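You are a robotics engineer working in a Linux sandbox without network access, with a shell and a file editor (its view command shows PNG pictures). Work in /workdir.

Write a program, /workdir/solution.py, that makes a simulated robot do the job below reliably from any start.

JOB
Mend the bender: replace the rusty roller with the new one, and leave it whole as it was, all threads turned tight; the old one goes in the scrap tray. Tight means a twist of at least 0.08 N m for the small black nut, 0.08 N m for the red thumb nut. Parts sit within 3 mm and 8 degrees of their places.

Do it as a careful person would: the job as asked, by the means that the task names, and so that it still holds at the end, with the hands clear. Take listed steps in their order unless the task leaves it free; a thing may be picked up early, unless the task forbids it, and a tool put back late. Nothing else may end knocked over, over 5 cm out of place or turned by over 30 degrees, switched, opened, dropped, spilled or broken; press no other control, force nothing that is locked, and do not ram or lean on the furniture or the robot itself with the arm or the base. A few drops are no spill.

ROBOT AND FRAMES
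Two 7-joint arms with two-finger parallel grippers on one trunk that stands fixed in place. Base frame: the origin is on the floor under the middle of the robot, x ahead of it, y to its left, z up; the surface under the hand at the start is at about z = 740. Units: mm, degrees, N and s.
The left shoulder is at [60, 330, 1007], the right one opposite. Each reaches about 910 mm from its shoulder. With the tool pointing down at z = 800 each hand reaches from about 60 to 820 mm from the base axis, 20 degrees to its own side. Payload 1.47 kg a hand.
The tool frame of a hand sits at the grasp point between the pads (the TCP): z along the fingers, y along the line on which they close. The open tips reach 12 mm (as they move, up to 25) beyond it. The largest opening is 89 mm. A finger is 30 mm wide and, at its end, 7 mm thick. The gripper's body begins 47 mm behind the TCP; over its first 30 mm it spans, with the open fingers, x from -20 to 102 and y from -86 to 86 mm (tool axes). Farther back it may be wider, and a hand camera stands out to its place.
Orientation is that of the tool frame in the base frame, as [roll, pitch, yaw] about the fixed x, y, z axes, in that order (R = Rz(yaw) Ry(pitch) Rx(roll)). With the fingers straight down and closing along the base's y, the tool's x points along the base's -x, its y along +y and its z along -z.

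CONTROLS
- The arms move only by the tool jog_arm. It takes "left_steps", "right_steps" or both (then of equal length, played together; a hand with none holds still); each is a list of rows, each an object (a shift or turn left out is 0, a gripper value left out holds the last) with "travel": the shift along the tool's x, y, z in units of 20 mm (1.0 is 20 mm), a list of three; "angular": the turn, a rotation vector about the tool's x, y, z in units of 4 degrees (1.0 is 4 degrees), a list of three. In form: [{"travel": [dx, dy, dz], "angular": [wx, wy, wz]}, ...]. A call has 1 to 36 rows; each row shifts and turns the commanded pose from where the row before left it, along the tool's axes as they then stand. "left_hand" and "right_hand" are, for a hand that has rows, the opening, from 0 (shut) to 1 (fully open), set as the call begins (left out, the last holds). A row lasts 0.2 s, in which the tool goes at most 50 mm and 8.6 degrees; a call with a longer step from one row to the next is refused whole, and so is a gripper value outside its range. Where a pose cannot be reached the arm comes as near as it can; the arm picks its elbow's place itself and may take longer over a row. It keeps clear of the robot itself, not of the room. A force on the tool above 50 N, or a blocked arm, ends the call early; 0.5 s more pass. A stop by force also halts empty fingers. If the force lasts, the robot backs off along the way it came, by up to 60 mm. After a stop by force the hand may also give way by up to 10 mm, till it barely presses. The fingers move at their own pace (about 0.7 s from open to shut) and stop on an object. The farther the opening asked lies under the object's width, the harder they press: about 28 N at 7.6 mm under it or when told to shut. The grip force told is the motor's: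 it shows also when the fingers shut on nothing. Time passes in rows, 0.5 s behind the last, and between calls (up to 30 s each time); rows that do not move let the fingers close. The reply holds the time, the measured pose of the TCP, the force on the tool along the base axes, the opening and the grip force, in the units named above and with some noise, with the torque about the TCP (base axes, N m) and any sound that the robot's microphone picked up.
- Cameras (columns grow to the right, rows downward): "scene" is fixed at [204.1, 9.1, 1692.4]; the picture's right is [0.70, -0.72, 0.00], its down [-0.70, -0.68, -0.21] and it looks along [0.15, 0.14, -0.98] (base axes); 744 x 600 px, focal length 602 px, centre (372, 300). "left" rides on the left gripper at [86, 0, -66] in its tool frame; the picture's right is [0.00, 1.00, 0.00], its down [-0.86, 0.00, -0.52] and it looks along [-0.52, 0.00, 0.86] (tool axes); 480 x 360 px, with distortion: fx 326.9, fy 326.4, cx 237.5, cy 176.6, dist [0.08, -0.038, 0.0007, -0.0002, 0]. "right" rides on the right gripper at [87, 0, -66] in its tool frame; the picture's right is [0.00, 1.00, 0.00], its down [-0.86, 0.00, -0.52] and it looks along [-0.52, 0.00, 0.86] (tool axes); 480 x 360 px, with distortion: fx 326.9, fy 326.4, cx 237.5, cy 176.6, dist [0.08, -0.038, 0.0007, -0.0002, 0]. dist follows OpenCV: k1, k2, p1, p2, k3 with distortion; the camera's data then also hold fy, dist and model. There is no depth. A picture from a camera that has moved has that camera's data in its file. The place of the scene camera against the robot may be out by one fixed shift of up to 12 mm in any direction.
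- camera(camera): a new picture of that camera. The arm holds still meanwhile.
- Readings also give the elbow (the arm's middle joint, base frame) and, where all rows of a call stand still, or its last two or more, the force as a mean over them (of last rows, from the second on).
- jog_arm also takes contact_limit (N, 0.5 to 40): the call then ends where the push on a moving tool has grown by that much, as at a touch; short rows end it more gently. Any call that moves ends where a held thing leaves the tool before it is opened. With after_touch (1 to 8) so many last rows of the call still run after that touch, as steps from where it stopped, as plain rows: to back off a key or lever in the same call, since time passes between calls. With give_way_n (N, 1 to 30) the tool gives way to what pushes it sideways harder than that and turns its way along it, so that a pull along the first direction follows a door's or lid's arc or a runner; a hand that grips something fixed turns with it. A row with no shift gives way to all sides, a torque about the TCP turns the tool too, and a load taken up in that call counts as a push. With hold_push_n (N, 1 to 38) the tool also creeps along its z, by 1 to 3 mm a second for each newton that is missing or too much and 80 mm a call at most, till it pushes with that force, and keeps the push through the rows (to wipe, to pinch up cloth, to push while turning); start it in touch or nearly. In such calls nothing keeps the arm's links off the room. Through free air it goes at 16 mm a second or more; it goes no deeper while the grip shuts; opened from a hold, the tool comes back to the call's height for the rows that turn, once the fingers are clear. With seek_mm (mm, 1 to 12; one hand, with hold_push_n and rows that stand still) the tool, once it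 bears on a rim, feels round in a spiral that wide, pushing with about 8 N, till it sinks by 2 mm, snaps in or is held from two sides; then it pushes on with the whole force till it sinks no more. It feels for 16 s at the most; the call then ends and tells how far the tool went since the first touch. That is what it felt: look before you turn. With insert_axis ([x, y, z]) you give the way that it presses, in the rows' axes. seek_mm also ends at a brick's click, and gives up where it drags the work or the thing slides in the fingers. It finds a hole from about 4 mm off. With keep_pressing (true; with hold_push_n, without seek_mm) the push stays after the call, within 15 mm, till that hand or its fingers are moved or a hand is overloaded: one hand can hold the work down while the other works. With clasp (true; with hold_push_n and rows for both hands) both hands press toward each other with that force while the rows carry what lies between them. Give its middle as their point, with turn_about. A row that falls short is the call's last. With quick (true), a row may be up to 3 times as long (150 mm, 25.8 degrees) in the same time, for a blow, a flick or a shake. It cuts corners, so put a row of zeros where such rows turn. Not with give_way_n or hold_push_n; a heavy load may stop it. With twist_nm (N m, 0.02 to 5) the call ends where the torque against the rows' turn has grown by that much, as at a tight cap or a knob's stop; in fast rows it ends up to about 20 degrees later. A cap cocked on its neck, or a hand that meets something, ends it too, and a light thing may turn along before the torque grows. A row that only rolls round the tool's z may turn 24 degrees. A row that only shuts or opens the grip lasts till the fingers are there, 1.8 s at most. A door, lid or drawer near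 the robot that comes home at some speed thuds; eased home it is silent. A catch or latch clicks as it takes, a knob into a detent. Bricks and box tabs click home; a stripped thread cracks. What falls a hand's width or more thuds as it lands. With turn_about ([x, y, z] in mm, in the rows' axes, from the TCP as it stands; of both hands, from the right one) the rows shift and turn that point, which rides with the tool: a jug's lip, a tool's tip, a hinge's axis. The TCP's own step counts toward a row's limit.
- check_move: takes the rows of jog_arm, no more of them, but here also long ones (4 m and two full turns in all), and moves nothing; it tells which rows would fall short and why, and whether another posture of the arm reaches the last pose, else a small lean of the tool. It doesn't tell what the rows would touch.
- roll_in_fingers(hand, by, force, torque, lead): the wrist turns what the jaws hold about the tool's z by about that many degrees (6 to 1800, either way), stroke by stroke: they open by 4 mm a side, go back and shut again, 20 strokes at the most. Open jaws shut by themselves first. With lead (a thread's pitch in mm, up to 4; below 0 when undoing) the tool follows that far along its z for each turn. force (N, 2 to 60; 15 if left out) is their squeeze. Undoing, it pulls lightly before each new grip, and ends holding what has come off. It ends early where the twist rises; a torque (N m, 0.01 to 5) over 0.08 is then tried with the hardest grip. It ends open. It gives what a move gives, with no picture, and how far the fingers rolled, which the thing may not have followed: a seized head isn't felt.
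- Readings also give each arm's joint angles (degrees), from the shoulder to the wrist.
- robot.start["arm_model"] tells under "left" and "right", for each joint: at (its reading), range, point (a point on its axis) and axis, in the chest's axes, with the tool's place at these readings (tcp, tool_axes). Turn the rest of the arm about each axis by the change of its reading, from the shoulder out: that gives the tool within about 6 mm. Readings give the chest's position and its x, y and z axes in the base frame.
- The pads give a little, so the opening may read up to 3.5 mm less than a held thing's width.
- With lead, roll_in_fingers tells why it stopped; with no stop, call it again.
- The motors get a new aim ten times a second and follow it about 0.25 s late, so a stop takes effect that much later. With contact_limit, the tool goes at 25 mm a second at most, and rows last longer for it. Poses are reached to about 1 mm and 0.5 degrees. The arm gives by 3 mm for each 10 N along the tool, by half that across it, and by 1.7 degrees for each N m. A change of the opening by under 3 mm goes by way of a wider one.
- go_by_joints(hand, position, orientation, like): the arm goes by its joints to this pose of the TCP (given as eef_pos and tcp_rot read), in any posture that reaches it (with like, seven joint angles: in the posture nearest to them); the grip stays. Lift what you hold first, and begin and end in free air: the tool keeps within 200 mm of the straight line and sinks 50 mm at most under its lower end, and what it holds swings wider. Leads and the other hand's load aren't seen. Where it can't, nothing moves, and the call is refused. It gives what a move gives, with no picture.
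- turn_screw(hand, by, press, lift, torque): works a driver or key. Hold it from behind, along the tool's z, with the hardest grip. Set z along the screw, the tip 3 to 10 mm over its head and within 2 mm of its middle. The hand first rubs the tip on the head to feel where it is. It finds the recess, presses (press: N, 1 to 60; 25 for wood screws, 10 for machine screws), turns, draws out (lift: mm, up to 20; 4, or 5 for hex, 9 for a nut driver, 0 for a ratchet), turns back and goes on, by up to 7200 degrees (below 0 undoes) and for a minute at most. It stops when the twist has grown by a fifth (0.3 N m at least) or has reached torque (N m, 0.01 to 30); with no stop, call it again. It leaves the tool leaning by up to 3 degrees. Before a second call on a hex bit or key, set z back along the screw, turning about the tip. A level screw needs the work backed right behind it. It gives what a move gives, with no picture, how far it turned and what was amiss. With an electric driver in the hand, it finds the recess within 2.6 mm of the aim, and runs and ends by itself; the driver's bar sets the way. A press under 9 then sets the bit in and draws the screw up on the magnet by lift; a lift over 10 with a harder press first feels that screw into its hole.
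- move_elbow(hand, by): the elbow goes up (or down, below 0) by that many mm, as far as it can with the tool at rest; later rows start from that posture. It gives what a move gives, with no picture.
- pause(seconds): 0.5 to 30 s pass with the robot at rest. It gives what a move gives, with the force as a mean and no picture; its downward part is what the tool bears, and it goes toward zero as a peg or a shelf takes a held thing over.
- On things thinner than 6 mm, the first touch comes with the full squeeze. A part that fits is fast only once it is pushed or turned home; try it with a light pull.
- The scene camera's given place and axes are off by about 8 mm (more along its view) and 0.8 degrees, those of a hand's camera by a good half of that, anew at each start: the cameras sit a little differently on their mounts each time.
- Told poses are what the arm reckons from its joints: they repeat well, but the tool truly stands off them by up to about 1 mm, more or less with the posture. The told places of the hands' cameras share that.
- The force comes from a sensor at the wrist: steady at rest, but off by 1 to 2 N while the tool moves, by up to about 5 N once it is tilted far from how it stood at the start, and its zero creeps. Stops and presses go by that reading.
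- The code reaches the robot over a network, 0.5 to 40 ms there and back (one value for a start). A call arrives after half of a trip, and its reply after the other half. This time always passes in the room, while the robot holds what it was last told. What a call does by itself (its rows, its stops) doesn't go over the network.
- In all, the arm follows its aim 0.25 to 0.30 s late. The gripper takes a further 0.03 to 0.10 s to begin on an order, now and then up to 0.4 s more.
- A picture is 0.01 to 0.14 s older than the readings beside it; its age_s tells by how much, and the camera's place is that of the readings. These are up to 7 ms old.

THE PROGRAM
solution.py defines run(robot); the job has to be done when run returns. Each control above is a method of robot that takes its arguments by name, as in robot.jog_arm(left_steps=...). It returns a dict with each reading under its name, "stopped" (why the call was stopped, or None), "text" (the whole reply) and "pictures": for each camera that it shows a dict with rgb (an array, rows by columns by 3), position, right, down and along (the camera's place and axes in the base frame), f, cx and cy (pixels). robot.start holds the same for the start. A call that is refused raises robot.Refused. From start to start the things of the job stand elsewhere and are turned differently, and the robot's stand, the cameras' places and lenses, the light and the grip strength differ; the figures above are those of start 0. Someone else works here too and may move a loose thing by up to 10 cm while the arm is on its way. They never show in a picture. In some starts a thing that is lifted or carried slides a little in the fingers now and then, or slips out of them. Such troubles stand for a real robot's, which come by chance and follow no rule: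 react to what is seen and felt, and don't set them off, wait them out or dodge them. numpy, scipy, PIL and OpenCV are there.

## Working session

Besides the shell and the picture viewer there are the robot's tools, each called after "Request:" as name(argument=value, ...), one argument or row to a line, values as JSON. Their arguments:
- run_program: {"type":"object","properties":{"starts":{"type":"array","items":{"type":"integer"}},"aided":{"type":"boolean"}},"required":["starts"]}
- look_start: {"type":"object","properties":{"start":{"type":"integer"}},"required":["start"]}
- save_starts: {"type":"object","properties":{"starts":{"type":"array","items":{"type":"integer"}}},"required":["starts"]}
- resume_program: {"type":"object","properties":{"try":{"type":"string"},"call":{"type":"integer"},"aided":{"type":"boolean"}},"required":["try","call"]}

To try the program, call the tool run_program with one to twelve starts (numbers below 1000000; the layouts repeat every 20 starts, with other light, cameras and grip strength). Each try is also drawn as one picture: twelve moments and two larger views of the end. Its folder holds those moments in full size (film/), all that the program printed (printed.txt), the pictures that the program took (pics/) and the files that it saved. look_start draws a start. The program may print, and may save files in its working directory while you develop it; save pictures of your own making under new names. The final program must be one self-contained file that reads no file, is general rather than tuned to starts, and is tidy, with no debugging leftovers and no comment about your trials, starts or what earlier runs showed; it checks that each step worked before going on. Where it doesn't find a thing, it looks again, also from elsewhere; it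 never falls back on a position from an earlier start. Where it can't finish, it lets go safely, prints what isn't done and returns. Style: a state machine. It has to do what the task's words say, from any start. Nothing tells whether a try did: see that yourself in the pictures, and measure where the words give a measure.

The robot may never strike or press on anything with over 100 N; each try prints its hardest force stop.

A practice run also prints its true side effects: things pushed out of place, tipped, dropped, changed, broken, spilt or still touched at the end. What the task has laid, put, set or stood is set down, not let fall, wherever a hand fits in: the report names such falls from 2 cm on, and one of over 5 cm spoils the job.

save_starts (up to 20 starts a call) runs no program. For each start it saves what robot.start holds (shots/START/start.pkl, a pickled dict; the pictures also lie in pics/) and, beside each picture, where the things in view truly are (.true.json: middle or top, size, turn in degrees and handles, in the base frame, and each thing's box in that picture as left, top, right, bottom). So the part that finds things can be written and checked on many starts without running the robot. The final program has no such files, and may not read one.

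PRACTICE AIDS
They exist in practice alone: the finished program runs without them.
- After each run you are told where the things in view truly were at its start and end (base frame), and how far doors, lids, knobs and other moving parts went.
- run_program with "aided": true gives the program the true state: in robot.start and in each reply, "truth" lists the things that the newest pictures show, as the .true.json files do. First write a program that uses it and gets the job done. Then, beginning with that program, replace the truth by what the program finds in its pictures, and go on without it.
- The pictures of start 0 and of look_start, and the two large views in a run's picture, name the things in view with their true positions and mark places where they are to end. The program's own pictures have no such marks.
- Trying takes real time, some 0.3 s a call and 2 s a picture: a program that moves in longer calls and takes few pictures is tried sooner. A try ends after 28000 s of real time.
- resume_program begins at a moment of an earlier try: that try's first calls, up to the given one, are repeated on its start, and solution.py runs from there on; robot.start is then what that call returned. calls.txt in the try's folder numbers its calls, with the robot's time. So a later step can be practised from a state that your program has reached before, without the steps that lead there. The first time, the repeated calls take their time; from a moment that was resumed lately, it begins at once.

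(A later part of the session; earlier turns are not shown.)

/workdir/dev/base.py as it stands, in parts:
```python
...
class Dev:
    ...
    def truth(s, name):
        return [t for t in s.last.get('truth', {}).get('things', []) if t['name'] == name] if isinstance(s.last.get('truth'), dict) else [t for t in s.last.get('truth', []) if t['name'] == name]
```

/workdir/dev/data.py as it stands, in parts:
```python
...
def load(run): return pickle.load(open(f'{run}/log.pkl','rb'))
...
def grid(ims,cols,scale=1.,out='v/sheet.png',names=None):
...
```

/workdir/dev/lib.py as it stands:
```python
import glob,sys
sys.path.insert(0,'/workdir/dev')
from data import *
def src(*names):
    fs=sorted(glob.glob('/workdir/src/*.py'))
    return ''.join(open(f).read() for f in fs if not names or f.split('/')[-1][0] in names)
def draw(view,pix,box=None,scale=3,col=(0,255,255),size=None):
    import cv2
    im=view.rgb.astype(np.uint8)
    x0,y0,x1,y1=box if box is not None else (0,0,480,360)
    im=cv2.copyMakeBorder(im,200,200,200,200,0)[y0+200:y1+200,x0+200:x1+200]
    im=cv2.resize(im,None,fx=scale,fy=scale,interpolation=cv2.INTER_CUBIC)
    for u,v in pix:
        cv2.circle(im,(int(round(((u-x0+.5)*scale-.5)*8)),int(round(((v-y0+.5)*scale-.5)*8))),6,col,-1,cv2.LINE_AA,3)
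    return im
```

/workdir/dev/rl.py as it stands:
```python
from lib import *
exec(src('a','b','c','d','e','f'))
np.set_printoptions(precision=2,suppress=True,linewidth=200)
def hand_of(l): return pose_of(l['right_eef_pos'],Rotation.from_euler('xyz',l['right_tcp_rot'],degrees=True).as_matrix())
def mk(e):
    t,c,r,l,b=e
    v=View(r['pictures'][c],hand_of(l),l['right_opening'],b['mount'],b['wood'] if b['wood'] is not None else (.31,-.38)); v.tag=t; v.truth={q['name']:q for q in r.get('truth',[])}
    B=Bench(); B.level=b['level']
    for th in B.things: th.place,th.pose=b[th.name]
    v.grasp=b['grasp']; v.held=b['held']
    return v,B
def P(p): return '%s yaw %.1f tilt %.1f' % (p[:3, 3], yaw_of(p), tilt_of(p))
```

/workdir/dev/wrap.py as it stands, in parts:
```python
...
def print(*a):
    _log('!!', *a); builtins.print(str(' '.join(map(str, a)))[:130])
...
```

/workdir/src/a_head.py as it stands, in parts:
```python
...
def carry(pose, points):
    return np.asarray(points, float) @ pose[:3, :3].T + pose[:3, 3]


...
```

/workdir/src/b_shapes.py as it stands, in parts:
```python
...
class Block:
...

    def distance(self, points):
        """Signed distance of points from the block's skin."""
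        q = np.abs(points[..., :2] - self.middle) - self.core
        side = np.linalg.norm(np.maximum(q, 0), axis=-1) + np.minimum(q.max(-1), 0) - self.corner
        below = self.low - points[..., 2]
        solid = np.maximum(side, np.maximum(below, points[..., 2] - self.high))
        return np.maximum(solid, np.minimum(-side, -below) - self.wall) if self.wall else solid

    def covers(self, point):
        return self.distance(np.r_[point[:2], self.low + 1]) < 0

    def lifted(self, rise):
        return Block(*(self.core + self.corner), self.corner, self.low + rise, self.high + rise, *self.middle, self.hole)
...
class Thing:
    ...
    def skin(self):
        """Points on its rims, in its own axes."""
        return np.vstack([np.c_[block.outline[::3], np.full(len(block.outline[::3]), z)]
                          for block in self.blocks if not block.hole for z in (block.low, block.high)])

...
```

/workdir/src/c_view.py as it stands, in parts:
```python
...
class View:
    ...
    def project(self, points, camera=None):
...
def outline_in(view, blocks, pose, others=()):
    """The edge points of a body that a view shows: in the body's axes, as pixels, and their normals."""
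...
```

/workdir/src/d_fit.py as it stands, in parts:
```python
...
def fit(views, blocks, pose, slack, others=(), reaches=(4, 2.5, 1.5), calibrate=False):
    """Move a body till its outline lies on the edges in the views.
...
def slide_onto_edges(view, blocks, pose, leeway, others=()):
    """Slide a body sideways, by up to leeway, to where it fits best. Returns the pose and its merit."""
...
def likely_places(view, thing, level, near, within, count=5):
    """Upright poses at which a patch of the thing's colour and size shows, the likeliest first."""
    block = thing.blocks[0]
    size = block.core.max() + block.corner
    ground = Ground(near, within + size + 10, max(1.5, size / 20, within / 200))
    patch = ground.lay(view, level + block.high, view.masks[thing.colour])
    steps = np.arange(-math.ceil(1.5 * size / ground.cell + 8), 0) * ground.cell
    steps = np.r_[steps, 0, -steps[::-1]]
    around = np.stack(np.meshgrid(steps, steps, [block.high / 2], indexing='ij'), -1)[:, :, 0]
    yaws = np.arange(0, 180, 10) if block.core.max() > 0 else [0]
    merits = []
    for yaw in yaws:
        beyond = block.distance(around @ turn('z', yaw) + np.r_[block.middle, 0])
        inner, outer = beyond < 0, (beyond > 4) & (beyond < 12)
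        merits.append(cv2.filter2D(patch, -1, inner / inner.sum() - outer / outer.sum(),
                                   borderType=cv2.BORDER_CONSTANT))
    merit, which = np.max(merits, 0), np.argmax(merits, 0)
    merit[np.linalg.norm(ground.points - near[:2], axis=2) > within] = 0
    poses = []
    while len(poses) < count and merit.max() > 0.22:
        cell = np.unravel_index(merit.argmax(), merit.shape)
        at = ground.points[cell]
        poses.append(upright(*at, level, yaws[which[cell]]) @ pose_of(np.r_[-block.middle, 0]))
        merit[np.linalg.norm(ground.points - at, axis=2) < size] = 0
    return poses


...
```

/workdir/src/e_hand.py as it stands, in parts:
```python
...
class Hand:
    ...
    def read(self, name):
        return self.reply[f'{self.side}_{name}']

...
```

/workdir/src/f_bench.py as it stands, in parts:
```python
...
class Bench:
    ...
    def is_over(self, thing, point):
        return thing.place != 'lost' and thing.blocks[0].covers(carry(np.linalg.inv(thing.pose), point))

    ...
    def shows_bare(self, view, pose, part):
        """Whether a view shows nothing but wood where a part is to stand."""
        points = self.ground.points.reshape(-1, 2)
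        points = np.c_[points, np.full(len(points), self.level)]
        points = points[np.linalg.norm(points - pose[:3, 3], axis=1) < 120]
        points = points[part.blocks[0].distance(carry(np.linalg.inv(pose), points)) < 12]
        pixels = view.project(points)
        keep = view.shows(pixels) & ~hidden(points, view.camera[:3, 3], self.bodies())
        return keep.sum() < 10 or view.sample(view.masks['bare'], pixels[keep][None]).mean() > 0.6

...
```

```bash
cd /workdir; awk '/STATE tighten_guides/{p=1} p' runs/017_start0/out.txt | sed -e 's/stopped in row \([0-9]*\) (right hand): the /r\1 /' -e "s/'//g" | grep -v "^   #[0-9]* pic" | cut -c1-190 | head -190
```

```text
STATE tighten_guides None cpu 15
   #157 jog_ 1 t369 [ 348.6  265.2  849.4 -116.1    0.3   -0.1] F [-0.3, -0.3, -0.3] Mz 0.0 op 27.8 J7 2.7   
   #158 jog_ 10 t372 [425.4  36.7 849.9 -43.1  -0.2   0.1] F [-0.7, 0.1, 0.6] Mz 0.0 op 27.8 J7 -86.6   
   #159 jog_ 3 t373 [425.7  36.2 825.1 -43.4  -0.3   0.1] F [-0.4, -0.1, 0.1] Mz 0.0 op 25.2 J7 -85.5 {right_hand: 0.29}  
   #160 jog_ 7 t375 [426.1  36.7 800.2 -43.4  -0.3   0.1] F [-0.2, -0.1, 0.0] Mz 0.0 op 25.2 J7 -84.5 {contact_limit: 6}  
   #161 jog_ 1 t376 [425.9  36.4 800.1 -43.4  -0.2   0.1] F [-0.8, -0.8, 0.3] Mz 0.0 op 15.9 J7 -84.5 {right_hand: 0.0}  
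   #162 jog_ 25 t377 [425.8  36.4 800.1 -44.4  -0.2   0.1] F [-0.5, -0.1, 0.0] Mz 0.03 op 15.9 J7 -83.5 {twist_nm: 0.11} r3 torque grew by the amount asked; the com 
   #163 jog_ 1 t378 [425.9  36.4 800.1 -44.4  -0.2   0.1] F [-0.3, 0.0, -0.1] Mz 0.01 op 24.8 J7 -83.5 {right_hand: 0.29}  
   #164 jog_ 2 t379 [425.6  36.1 849.8 -44.4  -0.2   0.1] F [-0.3, 0.0, -0.3] Mz 0.0 op 24.8 J7 -85.2   
   #165 jog_ 10 t382 [ 426.1  102.5  850.4 -113.3    0.2   -0. ] F [-0.1, 0.1, -0.2] Mz 0.0 op 24.8 J7 -13.7   
   #166 jog_ 3 t383 [ 425.7  102.1  825.3 -113.2    0.2   -0.1] F [-0.2, 0.1, -0.2] Mz 0.0 op 24.8 J7 -13.5 {right_hand: 0.29}  
   #167 jog_ 7 t385 [ 426.4  101.7  800.  -113.2    0.2   -0.1] F [0.0, 0.0, -0.1] Mz 0.0 op 24.8 J7 -13.1 {contact_limit: 6}  
   #168 jog_ 1 t386 [ 425.6  102.1  800.5 -113.3    0.3   -0.1] F [-1.6, 0.7, 0.0] Mz -0.06 op 15.5 J7 -13.1 {right_hand: 0.0}  
   #169 jog_ 25 t389 [ 425.4  102.2  800.5 -119.5    0.1    0. ] F [-0.5, 0.1, -0.1] Mz 0.03 op 15.5 J7 -7.2 {twist_nm: 0.11} r8 torque grew by the amount asked; the com 
   #170 jog_ 1 t390 [ 425.4  102.2  800.5 -119.5    0.1    0. ] F [-0.2, -0.1, 0.1] Mz 0.0 op 25.5 J7 -7.2 {right_hand: 0.29}  
   #171 move 0 t391 [ 425.4  102.2  800.4 -119.5    0.1    0. ] F [-0.3, -0.1, 0.1] Mz 0.0 op 25.5 J7 -7.2 {by: 200}  [right hand out of reach, approached as far as the arm can: row 1]
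STATE take new roller cpu 15
   #173 jog_ 2 t392 [ 425.4  102.2  849.7 -119.4    0.1    0. ] F [-0.2, -0.3, -0.5] Mz 0.0 op 25.5 J7 -7.7   
   #174 jog_ 5 t394 [ 391.1  -87.7  849.9 -132.2   -0.1    0.1] F [-0.3, 0.0, -0.3] Mz 0.0 op 25.5 J7 -11.6   
   #175 jog_ 3 t395 [ 390.9  -87.8  822.7 -132.2   -0.1   -0.2] F [-0.4, 0.2, 0.0] Mz 0.0 op 28.1 J7 -11.1 {right_hand: 0.32}  
      settle new roller [391.36 -86.9  739.7 ] yaw -40.9 tilt 0.0 q 0.77
   #177 jog_ 1 t396 [ 391.4  -86.9  817.5 -131.2   -0.1   -0.1] F [0.0, -0.1, -0.2] Mz 0.0 op 28.1 J7 -12.0   
   #178 jog_ 7 t398 [ 391.7  -87.1  792.3 -131.2   -0.1   -0.2] F [-0.5, -0.1, 0.1] Mz 0.0 op 28.1 J7 -11.6 {contact_limit: 5}  
   #179 jog_ 1 t399 [ 391.6  -86.9  792.4 -130.7   -0.1   -0.2] F [-1.0, 0.3, 0.3] Mz 0.0 op 14.1 J7 -12.1 {right_hand: 0.0}  
      seen_in_hand new roller [ 0.09  0.18 52.7 ] (was [ 0.03  0.   52.7 ]) q 0.64
STATE lift new roller cpu 16
   #181 jog_ 3 t400 [ 391.9  -87.1  804.4 -130.7   -0.1   -0.1] F [-0.3, -0.2, -1.8] Mz 0.0 op 14.1 J7 -12.3 {contact_limit: 15}  
      TRUTH new roller [392.0, -87.0, 770.0] -130.0 tilt 0 [752.0, 788.0]
STATE put_on new roller cpu 16
   #182 jog_ 3 t402 [ 391.8  -86.7  863.4 -130.6   -0.1   -0.2] F [0.0, 0.0, -1.7] Mz 0.0 op 14.1 J7 -13.1   
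      TRUTH new roller [392.0, -86.0, 829.0] -130.0 tilt 0 [811.0, 847.0]
   #183 jog_ 9 t404 [402.4  70.3 878.2 -90.4  -0.   -0.2] F [-0.2, 0.0, -1.5] Mz -0.01 op 14.1 J7 -36.7   
      TRUTH new roller [403.0, 71.0, 844.0] -90.0 tilt 0 [826.0, 862.0]
      look_at_post [402.57  69.24 739.7 ] yaw -0.2 tilt 0.0
      seen_in_hand new roller [ 0.13 -0.   52.7 ] (was [ 0.09  0.18 52.7 ]) q 0.72
   #185 jog_ 3 t405 [403.1  69.3 873.4 -90.4  -0.   -0.2] F [-0.3, 0.1, -1.5] Mz -0.01 op 14.1 J7 -36.7   
      TRUTH new roller [403.0, 70.0, 839.0] -90.0 tilt 0 [821.0, 857.0]
   #186 jog_ 36 t413 [402.6  69.6 819.8 -90.4  -0.   -0.3] F [-0.3, 0.2, -1.5] Mz 0.0 op 14.1 J7 -35.4 {give_way_n: 1, contact_limit: 7}  
      TRUTH new roller [403.0, 70.0, 785.0] -90.0 tilt 0 [767.0, 803.0]
   #187 jog_ 6 t415 [402.6  69.8 812.4 -90.4  -0.1  -0.2] F [-0.5, -0.6, 1.7] Mz 0.0 op 14.1 J7 -35.2 {give_way_n: 1, contact_limit: 7}  
      TRUTH new roller [403.0, 70.0, 778.0] -90.0 tilt 0 [760.0, 796.0]
STATE leave_on_post new roller cpu 16
   #188 jog_ 1 t416 [402.3  69.3 810.3 -90.4  -0.1  -0.2] F [-0.3, -0.2, -0.1] Mz 0.0 op 27.8 J7 -35.1 {right_hand: 0.32}  
   #189 jog_ 5 t418 [402.7  69.5 850.6 -90.4  -0.1  -0.2] F [-0.3, -0.1, 0.0] Mz 0.0 op 27.8 J7 -36.1   
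      look_at_post [402.65  69.48 739.7 ] yaw -0.2 tilt 0.0
      seen_on_post new roller [402.68  69.4  759.29] yaw -90.9 tilt 0.0 q 0.72
   #191 move 0 t419 [402.7  69.5 850.5 -90.4  -0.1  -0.2] F [-0.3, 0.0, -0.3] Mz 0.0 op 27.8 J7 -36.1 {by: 200}  [right hand out of reach, approached as far as the arm can: row 1]
STATE take crank cpu 16
   #193 jog_ 4 t420 [519.9   9.6 842.4 -90.3  -0.   -0.1] F [-0.6, 0.4, 0.2] Mz -0.01 op 27.8 J7 -49.5   
   #194 jog_ 3 t422 [519.9   8.4 810.1 -90.4   0.   -0.2] F [-0.4, 0.0, -0.1] Mz 0.0 op 39.6 J7 -48.9 {right_hand: 0.45}  
      settle crank [519.83  28.77 739.7 ] yaw -90.4 tilt 0.0 q 0.66
   #196 jog_ 1 t423 [519.7   8.5 805.3 -90.4   0.   -0.2] F [-0.1, -0.3, -0.1] Mz 0.0 op 39.6 J7 -48.8   
   #197 jog_ 10 t425 [519.3   8.6 766.2 -90.4   0.   -0.2] F [-0.3, 0.0, 0.1] Mz 0.01 op 39.6 J7 -48.1 {contact_limit: 5}  
   #198 jog_ 1 t427 [519.3   8.6 766.3 -90.4   0.   -0.2] F [-0.4, -0.1, 0.4] Mz 0.0 op 25.9 J7 -48.1 {right_hand: 0.0}  
      seen_in_hand crank [20.55  0.09 26.53] (was [20.26  0.   26.53]) q 0.62
STATE lift crank cpu 17
   #200 jog_ 3 t428 [519.9   8.7 778.4 -90.4   0.   -0.1] F [-0.2, -0.3, -0.7] Mz 0.0 op 25.9 J7 -48.3 {contact_limit: 15}  
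      TRUTH crank [520.0, -5.0, 773.0] -90.0 tilt 0 [752.0, 793.0]
STATE put_on crank cpu 17
   #201 jog_ 3 t429 [519.2   9.1 828.  -90.4   0.   -0.1] F [-0.5, 0.2, -0.8] Mz 0.0 op 25.9 J7 -48.9   
      TRUTH crank [520.0, -4.0, 822.0] -90.0 tilt 0 [802.0, 843.0]
   #202 jog_ 8 t431 [402.2  48.5 852.4 -90.4   0.   -0.2] F [-0.4, -0.1, -0.7] Mz 0.01 op 25.9 J7 -37.7   
      TRUTH crank [402.0, 35.0, 847.0] -90.0 tilt 0 [826.0, 867.0]
      look_at_post [403.    69.17 739.7 ] yaw -0.2 tilt 0.0
      seen_in_hand crank [20.75  0.31 26.53] (was [20.55  0.09 26.53]) q 0.60
   #204 jog_ 3 t432 [403.1  47.9 847.4 -90.4   0.   -0.2] F [-0.2, 0.0, -0.8] Mz 0.0 op 25.9 J7 -37.7   
      TRUTH crank [403.0, 35.0, 842.0] -90.0 tilt 0 [821.0, 862.0]
   #205 jog_ 25 t438 [402.9  48.5 812.2 -90.4   0.   -0.1] F [-1.4, -1.1, 4.3] Mz 0.02 op 25.9 J7 -36.6 {give_way_n: 1, contact_limit: 7}  
      TRUTH crank [403.0, 35.0, 806.0] -90.0 tilt 0 [786.0, 827.0]
STATE leave_on_post crank cpu 17
   #206 jog_ 1 t440 [402.8  48.4 812.2 -90.4   0.   -0.2] F [-0.3, 0.1, 0.2] Mz 0.0 op 40.3 J7 -36.5 {right_hand: 0.45}  
      TRUTH crank [403.0, 35.0, 805.0] -90.0 tilt 5 [780.0, 829.0]
   #207 jog_ 5 t441 [402.7  48.1 850.  -90.4   0.   -0.2] F [-0.1, 0.2, 0.1] Mz 0.0 op 40.3 J7 -37.6   
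      look_at_post [402.92  69.12 739.7 ] yaw -0.2 tilt 0.0
      seen_on_post crank [403.01  68.64 786.44] yaw -90.3 tilt 0.0 q 0.43
   #209 move 0 t443 [402.7  48.1 849.9 -90.4   0.   -0.2] F [-0.1, 0.0, 0.0] Mz 0.01 op 40.3 J7 -37.6 {by: 200}  [right hand out of reach, approached as far as the arm can: row 1]
STATE take white spacer cpu 18
   #211 jog_ 4 t445 [520.2 105.2 841.  -90.4   0.1  -0.2] F [-0.4, 0.2, 0.0] Mz 0.0 op 40.3 J7 -41.0   
   #212 jog_ 3 t446 [520.7 105.5 810.7 -90.4   0.1  -0.2] F [-0.2, 0.2, 0.1] Mz 0.0 op 35.5 J7 -40.6 {right_hand: 0.4}  
      settle white spacer [519.9  105.67 739.7 ] yaw -90.1 tilt 0.0 q 0.89
   #214 jog_ 1 t447 [520.5 105.3 805.4 -90.4   0.1  -0.2] F [-0.2, 0.0, 0.2] Mz 0.01 op 35.5 J7 -40.5   
   #215 jog_ 10 t449 [520.  105.1 768.  -90.4   0.1  -0.2] F [-0.1, 0.3, 0.0] Mz 0.0 op 35.5 J7 -40.1 {contact_limit: 5}  
   #216 jog_ 1 t450 [520.1 105.2 768.2 -90.4   0.1  -0.2] F [-0.2, 0.2, 0.2] Mz 0.0 op 21.1 J7 -40.1 {right_hand: 0.0}  
      seen_in_hand white spacer [ 1.03  0.08 28.5 ] (was [ 0.56  0.   28.5 ]) q 0.65
STATE lift white spacer cpu 18
   #218 jog_ 3 t452 [520.2 105.5 779.7 -90.4   0.1  -0.2] F [-0.3, 0.0, -0.2] Mz 0.0 op 21.1 J7 -40.2 {contact_limit: 15}  
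      TRUTH white spacer [521.0, 106.0, 756.0] 89.0 tilt 0 [752.0, 761.0]
STATE put_on white spacer cpu 18
   #219 jog_ 3 t453 [520.  105.3 830.3 -90.4   0.1  -0.2] F [0.1, -0.3, -0.6] Mz 0.0 op 21.1 J7 -40.6   
      TRUTH white spacer [520.0, 106.0, 807.0] 89.0 tilt 0 [802.0, 812.0]
   #220 jog_ 8 t455 [402.9  68.8 854.  -90.4   0.1  -0.3] F [-0.2, -0.1, -0.1] Mz 0.0 op 21.1 J7 -35.4   
      TRUTH white spacer [403.0, 70.0, 831.0] 89.0 tilt 0 [826.0, 836.0]
      look_at_post [402.65  69.12 739.7 ] yaw -0.3 tilt 0.0
      seen_in_hand white spacer [-0.04  0.19 28.5 ] (was [ 1.03  0.08 28.5 ]) q 0.58
!! put_on: the white spacer has slid in the fingers
STATE recover white spacer cpu 18
   #222 jog_ 1 t456 [402.9  68.9 856.2 -90.4   0.1  -0.2] F [0.0, 0.0, -0.2] Mz -0.01 op 21.1 J7 -35.4 {contact_limit: 10}  
      TRUTH white spacer [403.0, 70.0, 833.0] 89.0 tilt 0 [828.0, 838.0]
STATE put_aside white spacer cpu 18
   #224 jog_ 6 t458 [520.6 102.8 815.4 -90.4   0.   -0.2] F [0.1, 0.0, 0.7] Mz 0.0 op 21.1 J7 -40.4   
      TRUTH white spacer [521.0, 104.0, 792.0] 89.0 tilt 0 [787.0, 797.0]
   #225 jog_ 3 t459 [519.8 102.6 798.3 -90.4   0.1  -0.2] F [-0.2, -0.1, 0.2] Mz 0.0 op 21.1 J7 -40.1   
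      TRUTH white spacer [520.0, 103.0, 775.0] 89.0 tilt 0 [770.0, 780.0]
   #227 jog_ 22 t464 [519.9 103.6 767.9 -90.4   0.1  -0.2] F [-0.1, 0.1, 0.6] Mz 0.01 op 21.1 J7 -39.7 {contact_limit: 2.5} r22 force on the tool changed by as much as 
      TRUTH white spacer [520.0, 104.0, 745.0] 89.0 tilt 0 [740.0, 750.0]
   #228 jog_ 1 t465 [519.8 103.6 767.9 -90.4   0.1  -0.2] F [-0.1, -0.1, 0.1] Mz 0.0 op 35.5 J7 -39.7 {right_hand: 0.4}  
   #229 jog_ 5 t466 [519.9 103.1 808.  -90.4   0.1  -0.2] F [-0.1, -0.3, 0.0] Mz 0.01 op 35.5 J7 -40.1   
      settle white spacer [519.6  103.72 739.7 ] yaw -90.4 tilt 0.0 q 0.85
   #231 move 0 t467 [519.8 103.1 807.8 -90.4   0.1  -0.2] F [-0.2, 0.0, 0.0] Mz 0.0 op 35.5 J7 -40.1 {by: 200}  [right hand out of reach, approached as far as the arm can: row 1]
STATE take white spacer cpu 19
   #233 jog_ 3 t468 [519.1 103.9 811.  -90.4   0.1  -0.2] F [0.0, -0.2, 0.0] Mz 0.0 op 35.5 J7 -40.1 {right_hand: 0.4}  
      settle white spacer [519.57 103.54 739.7 ] yaw -90.4 tilt 0.0 q 0.87
   #235 jog_ 1 t469 [519.1 103.9 805.2 -90.4   0.1  -0.3] F [-0.5, -0.1, 0.2] Mz 0.0 op 35.5 J7 -40.0   
   #236 jog_ 10 t472 [519.4 103.9 767.4 -90.4   0.1  -0.3] F [-0.2, 0.1, 0.3] Mz 0.0 op 35.5 J7 -39.5 {contact_limit: 5}  
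   #237 jog_ 1 t473 [519.5 103.9 767.6 -90.4   0.1  -0.2] F [0.0, -0.1, 0.1] Mz 0.0 op 21.1 J7 -39.5 {right_hand: 0.0}  
      seen_in_hand white spacer [ 0.39  0.15 27.9 ] (was [-0.26  0.   27.9 ]) q 0.68
STATE lift white spacer cpu 19
   #239 jog_ 3 t474 [519.5 103.6 780.3 -90.4   0.1  -0.2] F [0.0, -0.2, -0.1] Mz 0.0 op 21.1 J7 -39.7 {contact_limit: 15}  
      TRUTH white spacer [520.0, 104.0, 757.0] 89.0 tilt 0 [752.0, 762.0]
STATE put_on white spacer cpu 19
   #240 jog_ 3 t476 [519.5 103.5 829.6 -90.4   0.1  -0.3] F [-0.2, 0.0, -0.4] Mz 0.0 op 21.1 J7 -40.2   
      TRUTH white spacer [520.0, 104.0, 807.0] 89.0 tilt 0 [802.0, 811.0]
   #241 jog_ 7 t478 [402.6  68.2 853.1 -90.4   0.1  -0.3] F [-0.1, -0.1, 0.0] Mz 0.0 op 21.1 J7 -34.9   
      TRUTH white spacer [403.0, 69.0, 830.0] 89.0 tilt 0 [826.0, 835.0]
      look_at_post [402.66  69.53 739.7 ] yaw -0.2 tilt 0.0
      seen_in_hand white spacer [ 0.04  0.05 27.9 ] (was [ 0.39  0.15 27.9 ]) q 0.58
   #243 jog_ 3 t479 [402.6  69.9 849.6 -90.4   0.1  -0.3] F [-0.4, -0.1, 0.0] Mz 0.0 op 21.1 J7 -34.7   
      TRUTH white spacer [403.0, 70.0, 827.0] 89.0 tilt 0 [822.0, 831.0]
   #244 jog_ 18 t483 [402.7  69.9 823.8 -90.4   0.1  -0.2] F [-1.1, -0.9, 3.6] Mz 0.01 op 21.1 J7 -33.9 {give_way_n: 1, contact_limit: 7}  
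      TRUTH crank [403.0, 36.0, 806.0] -90.0 tilt 0 [786.0, 827.0]
      TRUTH white spacer [403.0, 70.0, 801.0] 89.0 tilt 0 [796.0, 806.0]
STATE leave_on_post white spacer cpu 19
   #245 jog_ 1 t484 [402.8  70.  822.9 -90.4   0.1  -0.2] F [-0.2, 0.0, 0.0] Mz 0.01 op 35.5 J7 -33.8 {right_hand: 0.4}  
      TRUTH crank [403.0, 35.0, 805.0] -90.0 tilt 5 [780.0, 829.0]
      TRUTH white spacer [403.0, 70.0, 802.0] 89.0 tilt 5 [796.0, 808.0]
   #246 jog_ 5 t486 [402.3  70.1 862.8 -90.4   0.1  -0.2] F [-0.1, 0.1, -0.2] Mz 0.0 op 35.5 J7 -35.0   
      look_at_post [402.54  69.18 739.7 ] yaw -0.3 tilt 0.0
      seen_on_post white spacer [402.62  69.08 796.98] yaw -90.3 tilt 0.0 q 0.65
   #248 move 0 t486 [402.3  70.1 862.7 -90.4   0.1  -0.2] F [0.0, -0.1, -0.2] Mz -0.01 op 35.5 J7 -35.0 {by: 200}  [right hand out of reach, approached as far as the arm can: row 1]
STATE take red thumb nut cpu 19
   #250 jog_ 6 t488 [520.5  67.8 810.1 -90.4   0.1  -0.2] F [-0.1, -0.3, 0.0] Mz 0.0 op 41.4 J7 -42.2 {right_hand: 0.47}  
      settle red thumb nut [520.35  68.2  739.7 ] yaw -90.1 tilt 0.0 q 0.83
   #252 jog_ 1 t489 [520.6  68.1 804.9 -90.4   0.1  -0.2] F [-0.2, 0.1, 0.1] Mz 0.0 op 41.4 J7 -42.1   
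   #253 jog_ 10 t492 [520.9  67.7 766.8 -90.4   0.1  -0.3] F [-0.2, -0.1, 0.1] Mz 0.0 op 41.4 J7 -41.4 {contact_limit: 5}  
   #254 jog_ 1 t493 [520.6  68.2 766.9 -90.4   0.1  -0.2] F [-0.2, -0.1, 0.2] Mz 0.0 op 26.6 J7 -41.3 {right_hand: 0.0}  
      seen_in_hand red thumb nut [ 0.32 -0.09 27.2 ] (was [ 0.09  0.   27.2 ]) q 0.67
STATE lift red thumb nut cpu 19
   #256 jog_ 3 t494 [520.5  68.4 779.2 -90.4   0.1  -0.2] F [-0.2, 0.0, -0.3] Mz 0.0 op 26.6 J7 -41.5 {contact_limit: 15}  
      TRUTH red thumb nut [521.0, 69.0, 759.0] -90.0 tilt 0 [752.0, 765.0]
STATE put_on red thumb nut cpu 19
   #257 jog_ 3 t495 [520.   67.8 844.5 -90.4   0.   -0.1] F [-0.3, -0.5, 0.0] Mz 0.0 op 26.6 J7 -42.5   
      TRUTH red thumb nut [520.0, 69.0, 824.0] -90.0 tilt 0 [818.0, 831.0]
   #258 jog_ 7 t497 [402.4  68.8 852.9 -90.4   0.2  -0.4] F [0.1, -0.2, -0.1] Mz 0.0 op 26.6 J7 -34.5   
      TRUTH red thumb nut [403.0, 69.0, 833.0] -90.0 tilt 0 [826.0, 839.0]
      look_at_post [402.64  69.5  739.7 ] yaw -0.2 tilt 0.0
      seen_in_hand red thumb nut [ 0.14  0.23 27.2 ] (was [ 0.32 -0.09 27.2 ]) q 0.72
   #260 jog_ 3 t499 [402.9  70.3 848.2 -90.3   0.2  -0.4] F [-0.1, -0.1, 0.0] Mz 0.0 op 26.6 J7 -34.2   
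      TRUTH red thumb nut [403.0, 71.0, 828.0] -90.0 tilt 0 [821.0, 834.0]
   #261 jog_ 7 t501 [402.9  69.4 839.6 -90.4   0.1  -0.4] F [-0.5, -0.9, 2.3] Mz 0.0 op 26.6 J7 -34.0 {give_way_n: 1, contact_limit: 7}  
      TRUTH red thumb nut [403.0, 70.0, 819.0] -90.0 tilt 0 [813.0, 826.0]
STATE start_thread red thumb nut cpu 19
   #262 jog_ 22 t506 [ 402.5   70.   839.2 -250.6    0.    -0.1] F [-0.8, -1.0, 2.8] Mz 0.02 op 26.6 J7 118.4 {hold_push_n: 4}  
      TRUTH red thumb nut [403.0, 70.0, 819.0] 110.0 tilt 0 [812.0, 825.0]
   #263 jog_ 7 t508 [ 402.5   70.   839.2 -250.5    0.    -0.1] F [-0.3, -0.1, -0.3] Mz 0.01 op 26.6 J7 118.3 {contact_limit: 4} r7 force on the tool changed by as much as  
   #264 jog_ 1 t509 [ 402.6   70.   839.3 -250.5    0.    -0.1] F [-0.1, -0.1, 0.1] Mz 0.01 op 41.1 J7 118.3 {right_hand: 0.47}  
STATE screw_on red thumb nut cpu 19
   #265 jog_ 31 t516 [402.7  69.  868.5 -40.   -0.2   0. ] F [-0.2, -0.1, -0.1] Mz -0.01 op 41.1 J7 -83.1 {right_hand: 0.47}  
      look_at_post [402.64  69.58 739.7 ] yaw -0.0 tilt 0.0
   #267 jog_ 1 t516 [402.8  69.7 860.3 -40.   -0.2   0. ] F [-0.2, 0.0, 0.0] Mz 0.0 op 41.1 J7 -82.6   
   #268 jog_ 6 t518 [402.3  70.3 838.9 -40.   -0.2   0. ] F [-0.2, 0.1, 0.3] Mz 0.0 op 41.1 J7 -81.5 {contact_limit: 5}  
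   #269 jog_ 1 t519 [402.2  70.1 839.  -40.   -0.1  -0. ] F [-0.8, -0.7, 0.6] Mz 0.0 op 27.4 J7 -81.6 {right_hand: 0.0}  
      seen_in_hand red thumb nut [-0.11 -0.36 26.6 ] (was [-0.67  0.   26.6 ]) q 0.60
   #271 roll 0 t583 [ 403.    69.7  835.3 -290.4   -0.3   -0.2] F [-0.4, 0.2, 0.1] Mz 0.01 op 41.1 J7 157.5 {by: 1800, lead: 1.0, torque: 0.2}  [fingers rolled: 1150.0]
      TRUTH red thumb nut [403.0, 70.0, 815.0] 40.0 tilt 0 [809.0, 822.0]
   #272 roll 0 t659 [ 402.8   69.4  834.  -188.     0.6   -0.6] F [-0.1, 0.2, -0.1] Mz 0.0 op 42.2 J7 60.2 {by: 1800, lead: 1.0, torque: 0.2} the twist at the wrist rose to the torque asked 
      TRUTH white spacer [403.0, 70.0, 802.0] 122.0 tilt 1 [797.0, 807.0]
      TRUTH red thumb nut [403.0, 70.0, 813.0] -88.0 tilt 0 [807.0, 820.0]
   #273 jog_ 2 t660 [ 402.5   69.4  858.6 -188.     0.6   -0.6] F [-0.2, -0.2, 0.1] Mz 0.01 op 42.2 J7 59.8   
   #274 jog_ 16 t664 [403.1  69.4 860.1 -90.    0.1  -0.1] F [-0.2, 0.4, -0.2] Mz 0.01 op 0.0 J7 -33.0 {right_hand: 0.0}  
   #275 jog_ 21 t668 [402.7  69.3 843.5 -90.    0.1  -0.1] F [-0.3, 0.1, 0.1] Mz 0.01 op 0.0 J7 -32.2 {contact_limit: 2} r18 force on the tool changed by as much as 
   #276 jog_ 1 t669 [402.9  68.9 863.8 -90.   -0.2   0.2] F [-0.3, 0.0, 0.0] Mz 0.0 op 0.0 J7 -33.1   
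   #277 jog_ 7 t671 [402.7  69.2 863.8 -60.1  -0.2   0.2] F [-0.1, 0.0, -0.2] Mz 0.01 op 41.4 J7 -61.7 {right_hand: 0.47}  
      look_at_post [402.61  69.18 739.7 ] yaw -0.2 tilt 0.0
   #279 jog_ 1 t672 [402.4  69.3 856.6 -60.1  -0.2   0.2] F [-0.2, -0.1, 0.0] Mz 0.02 op 41.4 J7 -61.3   
   #280 jog_ 6 t674 [402.6  69.7 834.3 -60.1  -0.2   0.2] F [0.0, 0.2, 0.0] Mz 0.01 op 41.4 J7 -60.1 {contact_limit: 5}  
   #281 jog_ 1 t675 [402.7  69.7 834.3 -60.1  -0.2   0.2] F [-0.1, 0.1, 0.1] Mz 0.02 op 27.4 J7 -60.1 {right_hand: 0.0}  
      TRUTH crank [403.0, 35.0, 806.0] -90.0 tilt 2 [783.0, 828.0]
      seen_in_hand red thumb nut [ 0.09 -0.38 27.2 ] (was [-0.5  0.  27.2]) q 0.59
   #283 jog_ 30 t678 [402.7  69.8 834.3 -63.7  -0.1   0.1] F [-0.4, -0.1, 0.0] Mz 0.08 op 27.4 J7 -56.7 {twist_nm: 0.2} r10 torque grew by the amount asked; the co 
      TRUTH red thumb nut [403.0, 70.0, 813.0] -91.0 tilt 0 [807.0, 820.0]
```

View /workdir/runs/017_start0/film.png

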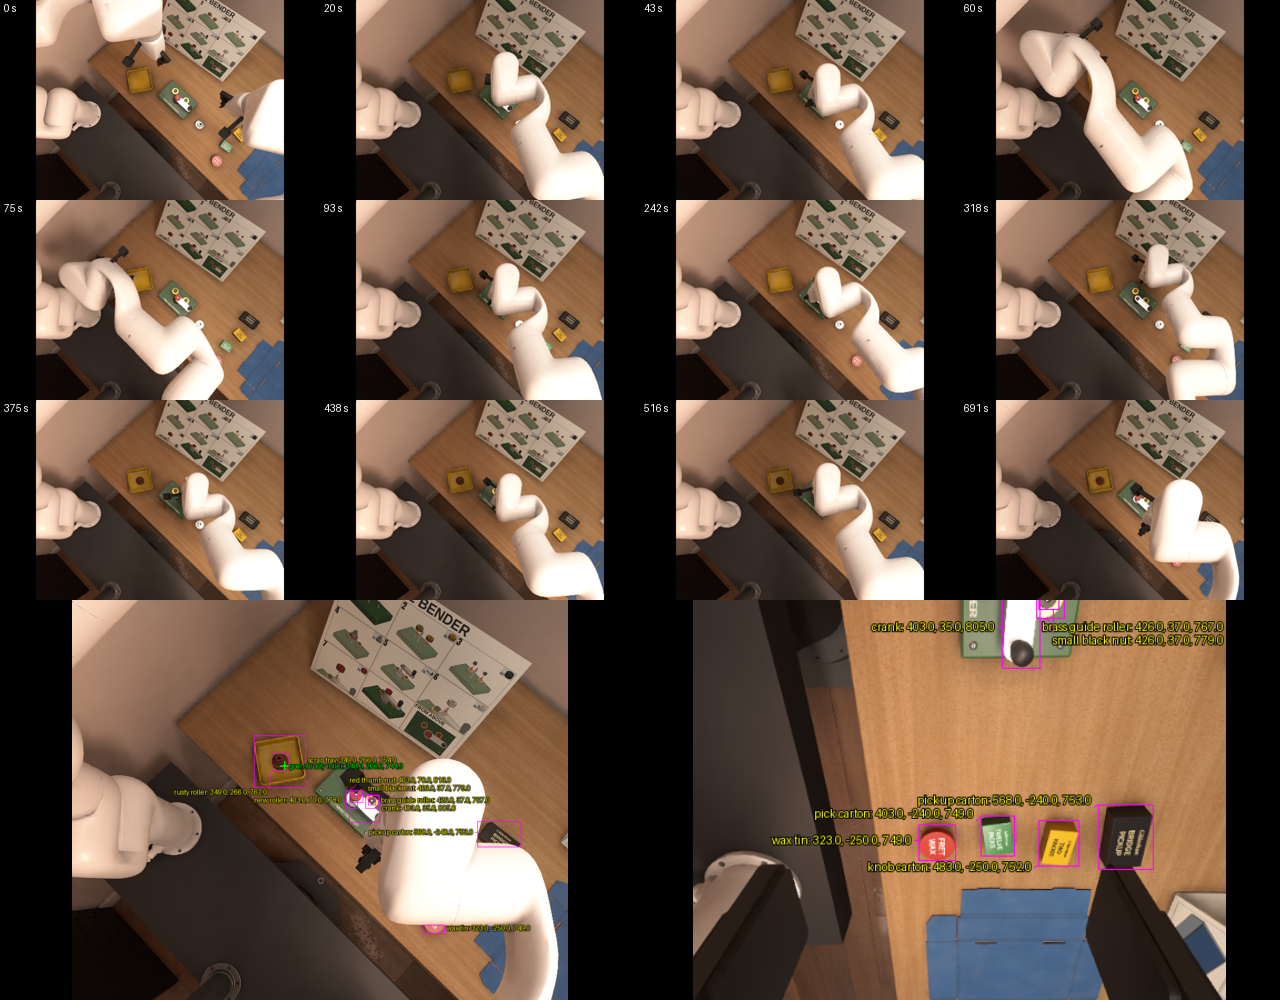

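```bash
cd /workdir; cat > dev/o.sh <<'E'
# usage: o.sh run from-pattern nlines [nth]
awk -v pat="$2" -v nth="${4:-1}" '$0~pat{c++} c>=nth' runs/$1/out.txt | sed -e 's/stopped in row \([0-9]*\) (right hand): the /r\1 /' -e "s/'//g" -e 's/  */ /g' -e 's/\[right hand out of reach.*//' -e 's/force on the tool changed by as much.*/TOUCH/' | grep -v "#[0-9]* move 0" | cut -c1-170 | head -$3
E
sh dev/o.sh 017_start0 "STATE search" 32; echo; sh dev/o.sh 017_start9 "STATE start_thread" 32 | grep -v TRUTH.white; for s in 0 2 4 9; do grep -h "twist_nm" -B1 runs/017_start$s/out.txt | grep -o "Mz.*" | cut -c1-90; done
```

```text
STATE search scrap tray cpu 4
 #36 jog_ 3 t45 [402.2 69.8 890.2 -90.1 0.2 0.2] F [0.1, 0.1, -0.1] Mz 0.0 op 88.8 J7 -37.8 {right_hand: 1.0} 
 sightings scrap tray 
 sightings scrap tray [341. 293. 740.] q 0.24
 sightings scrap tray 
 #38 jog_ 8 t47 [ 337. 286.3 916.5 -114.2 0. 20. ] F [0.5, 0.3, 0.1] Mz 0.01 op 88.8 J7 5.3 
 #39 pic 9
 settle scrap tray [345.86 279.23 739.7 ] yaw 76.8 tilt 0.0 q 0.08
 #40 check eaches the last pose from here; it does with the tool turned by [15.0, -4.0, 0.0] degrees about the base axes)
 #41 check reaches the last pose from here; it does with the tool turned by [29.0, 8.0, 0.0] degrees about the base axes)
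 #43 jog_ 8 t50 [354.5 244.9 908.8 -74. -0.1 34.9] F [2.0, 0.5, 0.9] Mz 0.16 op 88.8 J7 -63.7 
 #44 pic 10
 settle scrap tray [347.41 283.24 739.7 ] yaw 76.7 tilt 0.0 q 0.10
 #46 jog_ 17 t54 [ 362.1 69.5 1059.1 -179.9 -0.2 31.3] F [-0.5, 0.6, -0.9] Mz -0.07 op 88.8 J7 74.5 
 #47 pic 11
 sightings scrap tray [293. 284. 740.] q 0.07
 #49 jog_ 8 t56 [ 363.8 -130.2 1059.4 -179.9 -0.2 31.3] F [-0.2, 0.6, -0.9] Mz -0.06 op 88.8 J7 50.4 
 #50 pic 12
 sightings scrap tray 
 #52 jog_ 12 t60 [ 362.2 269.6 1058.7 -179.9 -0.2 31.3] F [-0.8, 0.7, -0.9] Mz -0.06 op 88.8 J7 85.8 
 #53 pic 13
 sightings scrap tray 
 #55 jog_ 12 t63 [ 533.1 -49.7 1059.3 -179.8 -0.1 31.3] F [-0.3, 0.5, -1.2] Mz -0.05 op 88.8 J7 49.1 
 #56 pic 14
 sightings scrap tray 
 #58 jog_ 8 t65 [ 533.1 190.5 1058.3 -179.9 -0.2 31.3] F [-0.4, 0.7, -1.4] Mz -0.06 op 88.8 J7 69.3 
 #59 pic 15
 sightings scrap tray 
 #61 jog_ 11 t68 [ 284.4 -30.9 1058.6 -179.9 -0.2 31.3] F [-0.5, 0.5, -1.1] Mz -0.05 op 88.8 J7 65.9 
 #62 pic 16
 sightings scrap tray 
 #64 jog_ 8 t70 [ 283. 168.6 1058.1 -179.8 -0.2 31.3] F [-0.5, 0.5, -1.4] Mz -0.06 op 88.8 J7 91.9 

STATE start_thread red thumb nut cpu 20
 #262 jog_ 22 t508 [ 352.6 20.4 839.1 -250. -0. -0.3] F [-2.2, 1.5, 6.0] Mz 0.01 op 28.1 J7 124.0 {hold_push_n: 4} 
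 TRUTH red thumb nut [353.0, 20.0, 819.0] 69.0 tilt 0 [812.0, 825.0]
 #263 jog_ 7 t509 [ 352.6 20.3 839.1 -250.1 -0. -0.3] F [0.9, 2.5, -0.1] Mz 0.02 op 28.1 J7 124.0 {contact_limit: 4} r3 TOUCH
 #264 jog_ 1 t510 [ 353.1 18.1 839.2 -250.1 -0. -0.3] F [0.7, -0.6, 0.5] Mz 0.0 op 40.8 J7 123.7 {right_hand: 0.47} 
STATE screw_on red thumb nut cpu 20
 #265 jog_ 31 t517 [352.8 18.6 868.1 -40.3 -0.1 0. ] F [0.2, -0.6, 0.3] Mz 0.0 op 40.8 J7 -85.4 {right_hand: 0.47} 
 #266 pic 57
 look_at_post [353.04 19.46 739.4 ] yaw 0.1 tilt 0.0
 #267 jog_ 1 t518 [352.7 18. 860.7 -40.3 0. 0. ] F [0.3, -0.4, 0.0] Mz 0.01 op 40.8 J7 -84.7 
 #268 jog_ 6 t520 [353.3 18.5 838.9 -40.3 0. 0.1] F [0.2, -0.2, 0.2] Mz 0.0 op 40.8 J7 -82.3 {contact_limit: 5} 
 #269 jog_ 1 t521 [353.5 18.8 839.2 -40.3 0. 0. ] F [1.1, 0.6, 0.4] Mz 0.0 op 28.1 J7 -82.3 {right_hand: 0.0} 
 #270 pic 58
 seen_in_hand red thumb nut [ 1.13 0.18 27.1 ] (was [ 0.78 0. 27.1 ]) q 0.65
 #271 roll 0 t585 [ 353.1 19.3 837.3 -280.4 -0.6 -0.1] F [0.1, -0.8, 0.1] Mz 0.0 op 42.0 J7 151.5 {by: 1800, lead: 1.0, torque: 0.2} [fingers rolled: 1140.0]
 TRUTH red thumb nut [353.0, 20.0, 815.0] 9.0 tilt 0 [809.0, 822.0]
 #272 roll 0 t654 [ 352.3 19.6 835.4 -209.2 -0.2 -0.3] F [0.5, -0.5, 0.4] Mz 0.01 op 42.0 J7 81.9 {by: 1800, lead: 1.0, torque: 0.2} the twist at the wrist rose to the to
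 TRUTH red thumb nut [353.0, 20.0, 813.0] -133.0 tilt 0 [807.0, 820.0]
 #273 jog_ 2 t655 [ 352.3 20.2 860.6 -209.2 -0.2 -0.3] F [0.6, -0.7, -0.2] Mz 0.01 op 42.0 J7 80.9 
 #274 jog_ 18 t659 [352.7 19.8 858.8 -89.8 0.1 -0. ] F [0.5, -0.4, -0.2] Mz 0.01 op 0.0 J7 -37.2 {right_hand: 0.0} 
 #275 jog_ 20 t662 [352.8 20.1 843.1 -89.8 0.1 -0. ] F [0.6, -0.3, 0.6] Mz 0.01 op 0.0 J7 -36.2 {contact_limit: 2} r15 TOUCH
 #276 jog_ 1 t663 [352.6 18.1 863.7 -89.8 0.1 -0. ] F [0.1, -0.9, 0.3] Mz 0.01 op 0.0 J7 -37.7 
 #277 jog_ 6 t665 [352.9 19.9 864.2 -60.1 0.1 0. ] F [0.1, -0.5, -0.2] Mz 0.01 op 41.6 J7 -67.0 {right_hand: 0.47} 
 #278 pic 59
 look_at_post [352.9 19.7 739.4] yaw -0.1 tilt 0.0
 #279 jog_ 1 t666 [352.9 19.9 855.4 -60.2 0.1 0.1] F [0.5, -0.6, 0.0] Mz 0.0 op 41.6 J7 -66.4 
 #280 jog_ 6 t668 [352.9 19.9 834.7 -60.1 0.1 0. ] F [0.5, -0.6, 0.2] Mz 0.01 op 41.6 J7 -64.9 {contact_limit: 5} 
 #281 jog_ 1 t669 [352.7 19.7 834.8 -60.1 0.1 0. ] F [0.1, -1.1, 0.6] Mz 0.0 op 28.1 J7 -65.0 {right_hand: 0.0} 
 #282 pic 60
 seen_in_hand red thumb nut [ 0.03 0.24 28. ] (was [-0.1 0. 28. ]) q 0.59
 #283 jog_ 30 t670 [352.7 19.8 834.8 -60.8 0.2 0. ] F [0.2, -0.7, 0.5] Mz 0.07 op 28.1 J7 -64.3 {twist_nm: 0.2} r4 torque grew by the amount asked; the com 
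Mz 0.0 op 15.9 J7 -84.5 {'right_hand': 0.0}  
Mz 0.03 op 15.9 J7 -83.5 {'twist_nm': 0.11} stopped in row 3 (right hand): the torque grew
Mz -0.06 op 15.5 J7 -13.1 {'right_hand': 0.0}  
Mz 0.03 op 15.5 J7 -7.2 {'twist_nm': 0.11} stopped in row 8 (right hand): the torque grew 
Mz 0.08 op 27.4 J7 -56.7 {'twist_nm': 0.2} stopped in row 10 (right hand): the torque grew
Mz 0.0 op 16.0 J7 -85.8 {'right_hand': 0.0}  
Mz 0.08 op 16.0 J7 -84.9 {'twist_nm': 0.11} stopped in row 3 (right hand): the torque grew
Mz -0.07 op 15.6 J7 -13.8 {'right_hand': 0.0}  
Mz -0.03 op 15.6 J7 -11.7 {'twist_nm': 0.11} stopped in row 4 (right hand): the torque gre
Mz 0.09 op 27.2 J7 -57.2 {'twist_nm': 0.2} stopped in row 7 (right hand): the torque grew 
Mz 0.0 op 15.9 J7 -79.6 {'right_hand': 0.0}  
Mz 0.12 op 15.9 J7 -78.9 {'twist_nm': 0.11} stopped in row 3 (right hand): the torque grew
Mz 0.0 op 15.9 J7 -10.6 {'right_hand': 0.0}  
Mz -0.02 op 15.6 J7 -6.8 {'twist_nm': 0.11} stopped in row 6 (right hand): the torque grew
Mz 0.12 op 27.3 J7 -57.0 {'twist_nm': 0.2} stopped in row 4 (right hand): the torque grew 
Mz -0.06 op 15.9 J7 -87.8 {'right_hand': 0.0}  
Mz -0.01 op 15.9 J7 -86.6 {'twist_nm': 0.11} stopped in row 4 (right hand): the torque gre
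Mz 0.0 op 15.9 J7 -12.7 {'right_hand': 0.0}  
Mz -0.02 op 15.6 J7 -8.7 {'twist_nm': 0.11} stopped in row 6 (right hand): the torque grew
Mz 0.07 op 28.1 J7 -64.3 {'twist_nm': 0.2} stopped in row 4 (right hand): the torque grew 
```

```bash
cd /workdir; python3 - <<'E'
exec(open('/dev/stdin').read()) if 0 else None
def sub(f,a,b):
    s=open(f).read(); assert s.count(a)==1,(f,a,s.count(a)); open(f,'w').write(s.replace(a,b))
B='src/b_shapes.py'
sub(B,'''    def distance(self, points):
        """Signed distance of points from the block's skin."""
        q = np.abs(points[..., :2] - self.middle) - self.core
        side = np.linalg.norm(np.maximum(q, 0), axis=-1) + np.minimum(q.max(-1), 0) - self.corner
        below = self.low - points[..., 2]
''','''    def beside(self, points):
        """Signed distance of points from the block's outline, as seen from above."""
        q = np.abs(points[..., :2] - self.middle) - self.core
        return np.linalg.norm(np.maximum(q, 0), axis=-1) + np.minimum(q.max(-1), 0) - self.corner

    def distance(self, points):
        """Signed distance of points from the block's skin."""
        side, below = self.beside(points), self.low - points[..., 2]
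''')
sub(B,'''
    def covers(self, point):
        return self.distance(np.r_[point[:2], self.low + 1]) < 0
''','')
sub('src/f_bench.py',"thing.blocks[0].covers(carry(np.linalg.inv(thing.pose), point))","thing.blocks[0].beside(carry(np.linalg.inv(thing.pose), point)) < 0")
sub('src/f_bench.py',"part.blocks[0].distance(carry(np.linalg.inv(pose), points)) < 12","part.blocks[0].beside(carry(np.linalg.inv(pose), points)) < 12")
sub('src/d_fit.py',"beyond = block.distance(around","beyond = block.beside(around")
E
cat > dev/sub.py <<'E'
def sub(f,a,b):
    f='/workdir/src/'+[x for x in __import__('os').listdir('/workdir/src') if x[0]==f][0]
    s=open(f).read(); assert s.count(a)==1,(f,a,s.count(a)); open(f,'w').write(s.replace(a,b))
E
cat > dev/t9.py <<'E'
from rl import *
import sys
ims=[];names=[]
for run in sys.argv[2:]:
  L=load('runs/'+run)
  for i,e in enumerate(L):
    if e[4]['held']==sys.argv[1] and e[0] in('take','put_on') and i>28:
        v,B=mk(e); part=[t for t in B.things if t.name==v.held][0]; T=v.truth[part.name]
        pose,_=slide_onto_edges(v,part.blocks,v.hand@v.grasp,5)
        p,q=fit([v],part.blocks,pose,[2,2,0,0,0,0],reaches=(2.5,1.5,1.5))
        p2,q2=fit([v],part.blocks,pose,[2,2,2,0,0,0],reaches=(2.5,1.5,1.5))
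        g=np.linalg.inv(v.hand)
        print(run,i,e[0],(g@p)[:3,3],round(q,2),(g@p2)[:3,3],round(q2,2),'|',carry(g,T['centre']),T['tilt'])
        c=v.project(carry(p,part.middle)).round().astype(int); box=(c[0]-45,c[1]-45,c[0]+45,c[1]+45)
        ims.append(draw(v,outline_in(v,part.blocks,p)[1][::2],box,3)); names.append(f'{run} {i}')
grid(ims[:12],4,names=names)
E
python3 dev/t9.py 'white spacer' 017_start0 017_start9 017_start2
```

```text
017_start0 46 take [ 1.03  0.08 28.5 ] 0.65 [-0.64  0.05 29.96] 0.67 | [ 0.88 -0.07 23.2 ] 0
017_start0 47 put_on [-0.04  0.19 28.5 ] 0.58 [-1.13  0.07 29.93] 0.71 | [ 1.32  0.13 22.99] 0
017_start0 51 take [ 0.39  0.15 27.9 ] 0.68 [-1.05  0.1  29.2 ] 0.76 | [ 0.18  0.54 22.6 ] 0
017_start0 52 put_on [ 0.04  0.05 27.9 ] 0.58 [-1.4  -0.02 29.98] 0.77 | [ 0.92  0.43 23.09] 0
017_start9 38 take [ 1.04  0.18 27.8 ] 0.63 [-0.02  0.18 28.8 ] 0.63 | [ 1.1  -0.51 22.2 ] 0
017_start9 39 put_on [-0.1   0.58 27.8 ] 0.57 [-1.58  0.49 29.82] 0.7 | [ 0.3  0.2 22.7] 0
017_start9 43 take [ 0.51  0.45 27.3 ] 0.66 [-1.3   0.4  28.88] 0.69 | [ 0.6   0.03 21.7 ] 0
017_start9 44 put_on [-0.67  0.58 27.3 ] 0.56 [-2.06  0.57 29.21] 0.79 | [-0.2   0.29 21.6 ] 0
017_start9 48 take [ 0.93  0.51 27.4 ] 0.69 [-0.41  0.47 28.59] 0.65 | [ 0.71  0.76 21.8 ] 0
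017_start9 49 put_on [ 0.71  0.44 27.4 ] 0.61 [-1.66  0.27 29.49] 0.76 | [ 0.6  -0.28 21.9 ] 0
017_start2 36 take [ 0.6   0.49 27.3 ] 0.69 [-0.34  0.44 28.08] 0.63 | [-1.35  0.84 22.01] 0
017_start2 37 put_on [-1.33  0.89 27.3 ] 0.73 [-1.4   0.88 27.37] 0.73 | [-0.86  0.34 20.8 ] 0
017_start2 41 take [-0.57  0.53 27.3 ] 0.63 [-0.97  0.52 27.65] 0.68 | [-0.96  0.93 21.01] 0
017_start2 42 put_on [-0.24  0.59 27.3 ] 0.63 [-1.57  0.54 28.47] 0.73 | [-0.76 -0.13 21.2 ] 0
```

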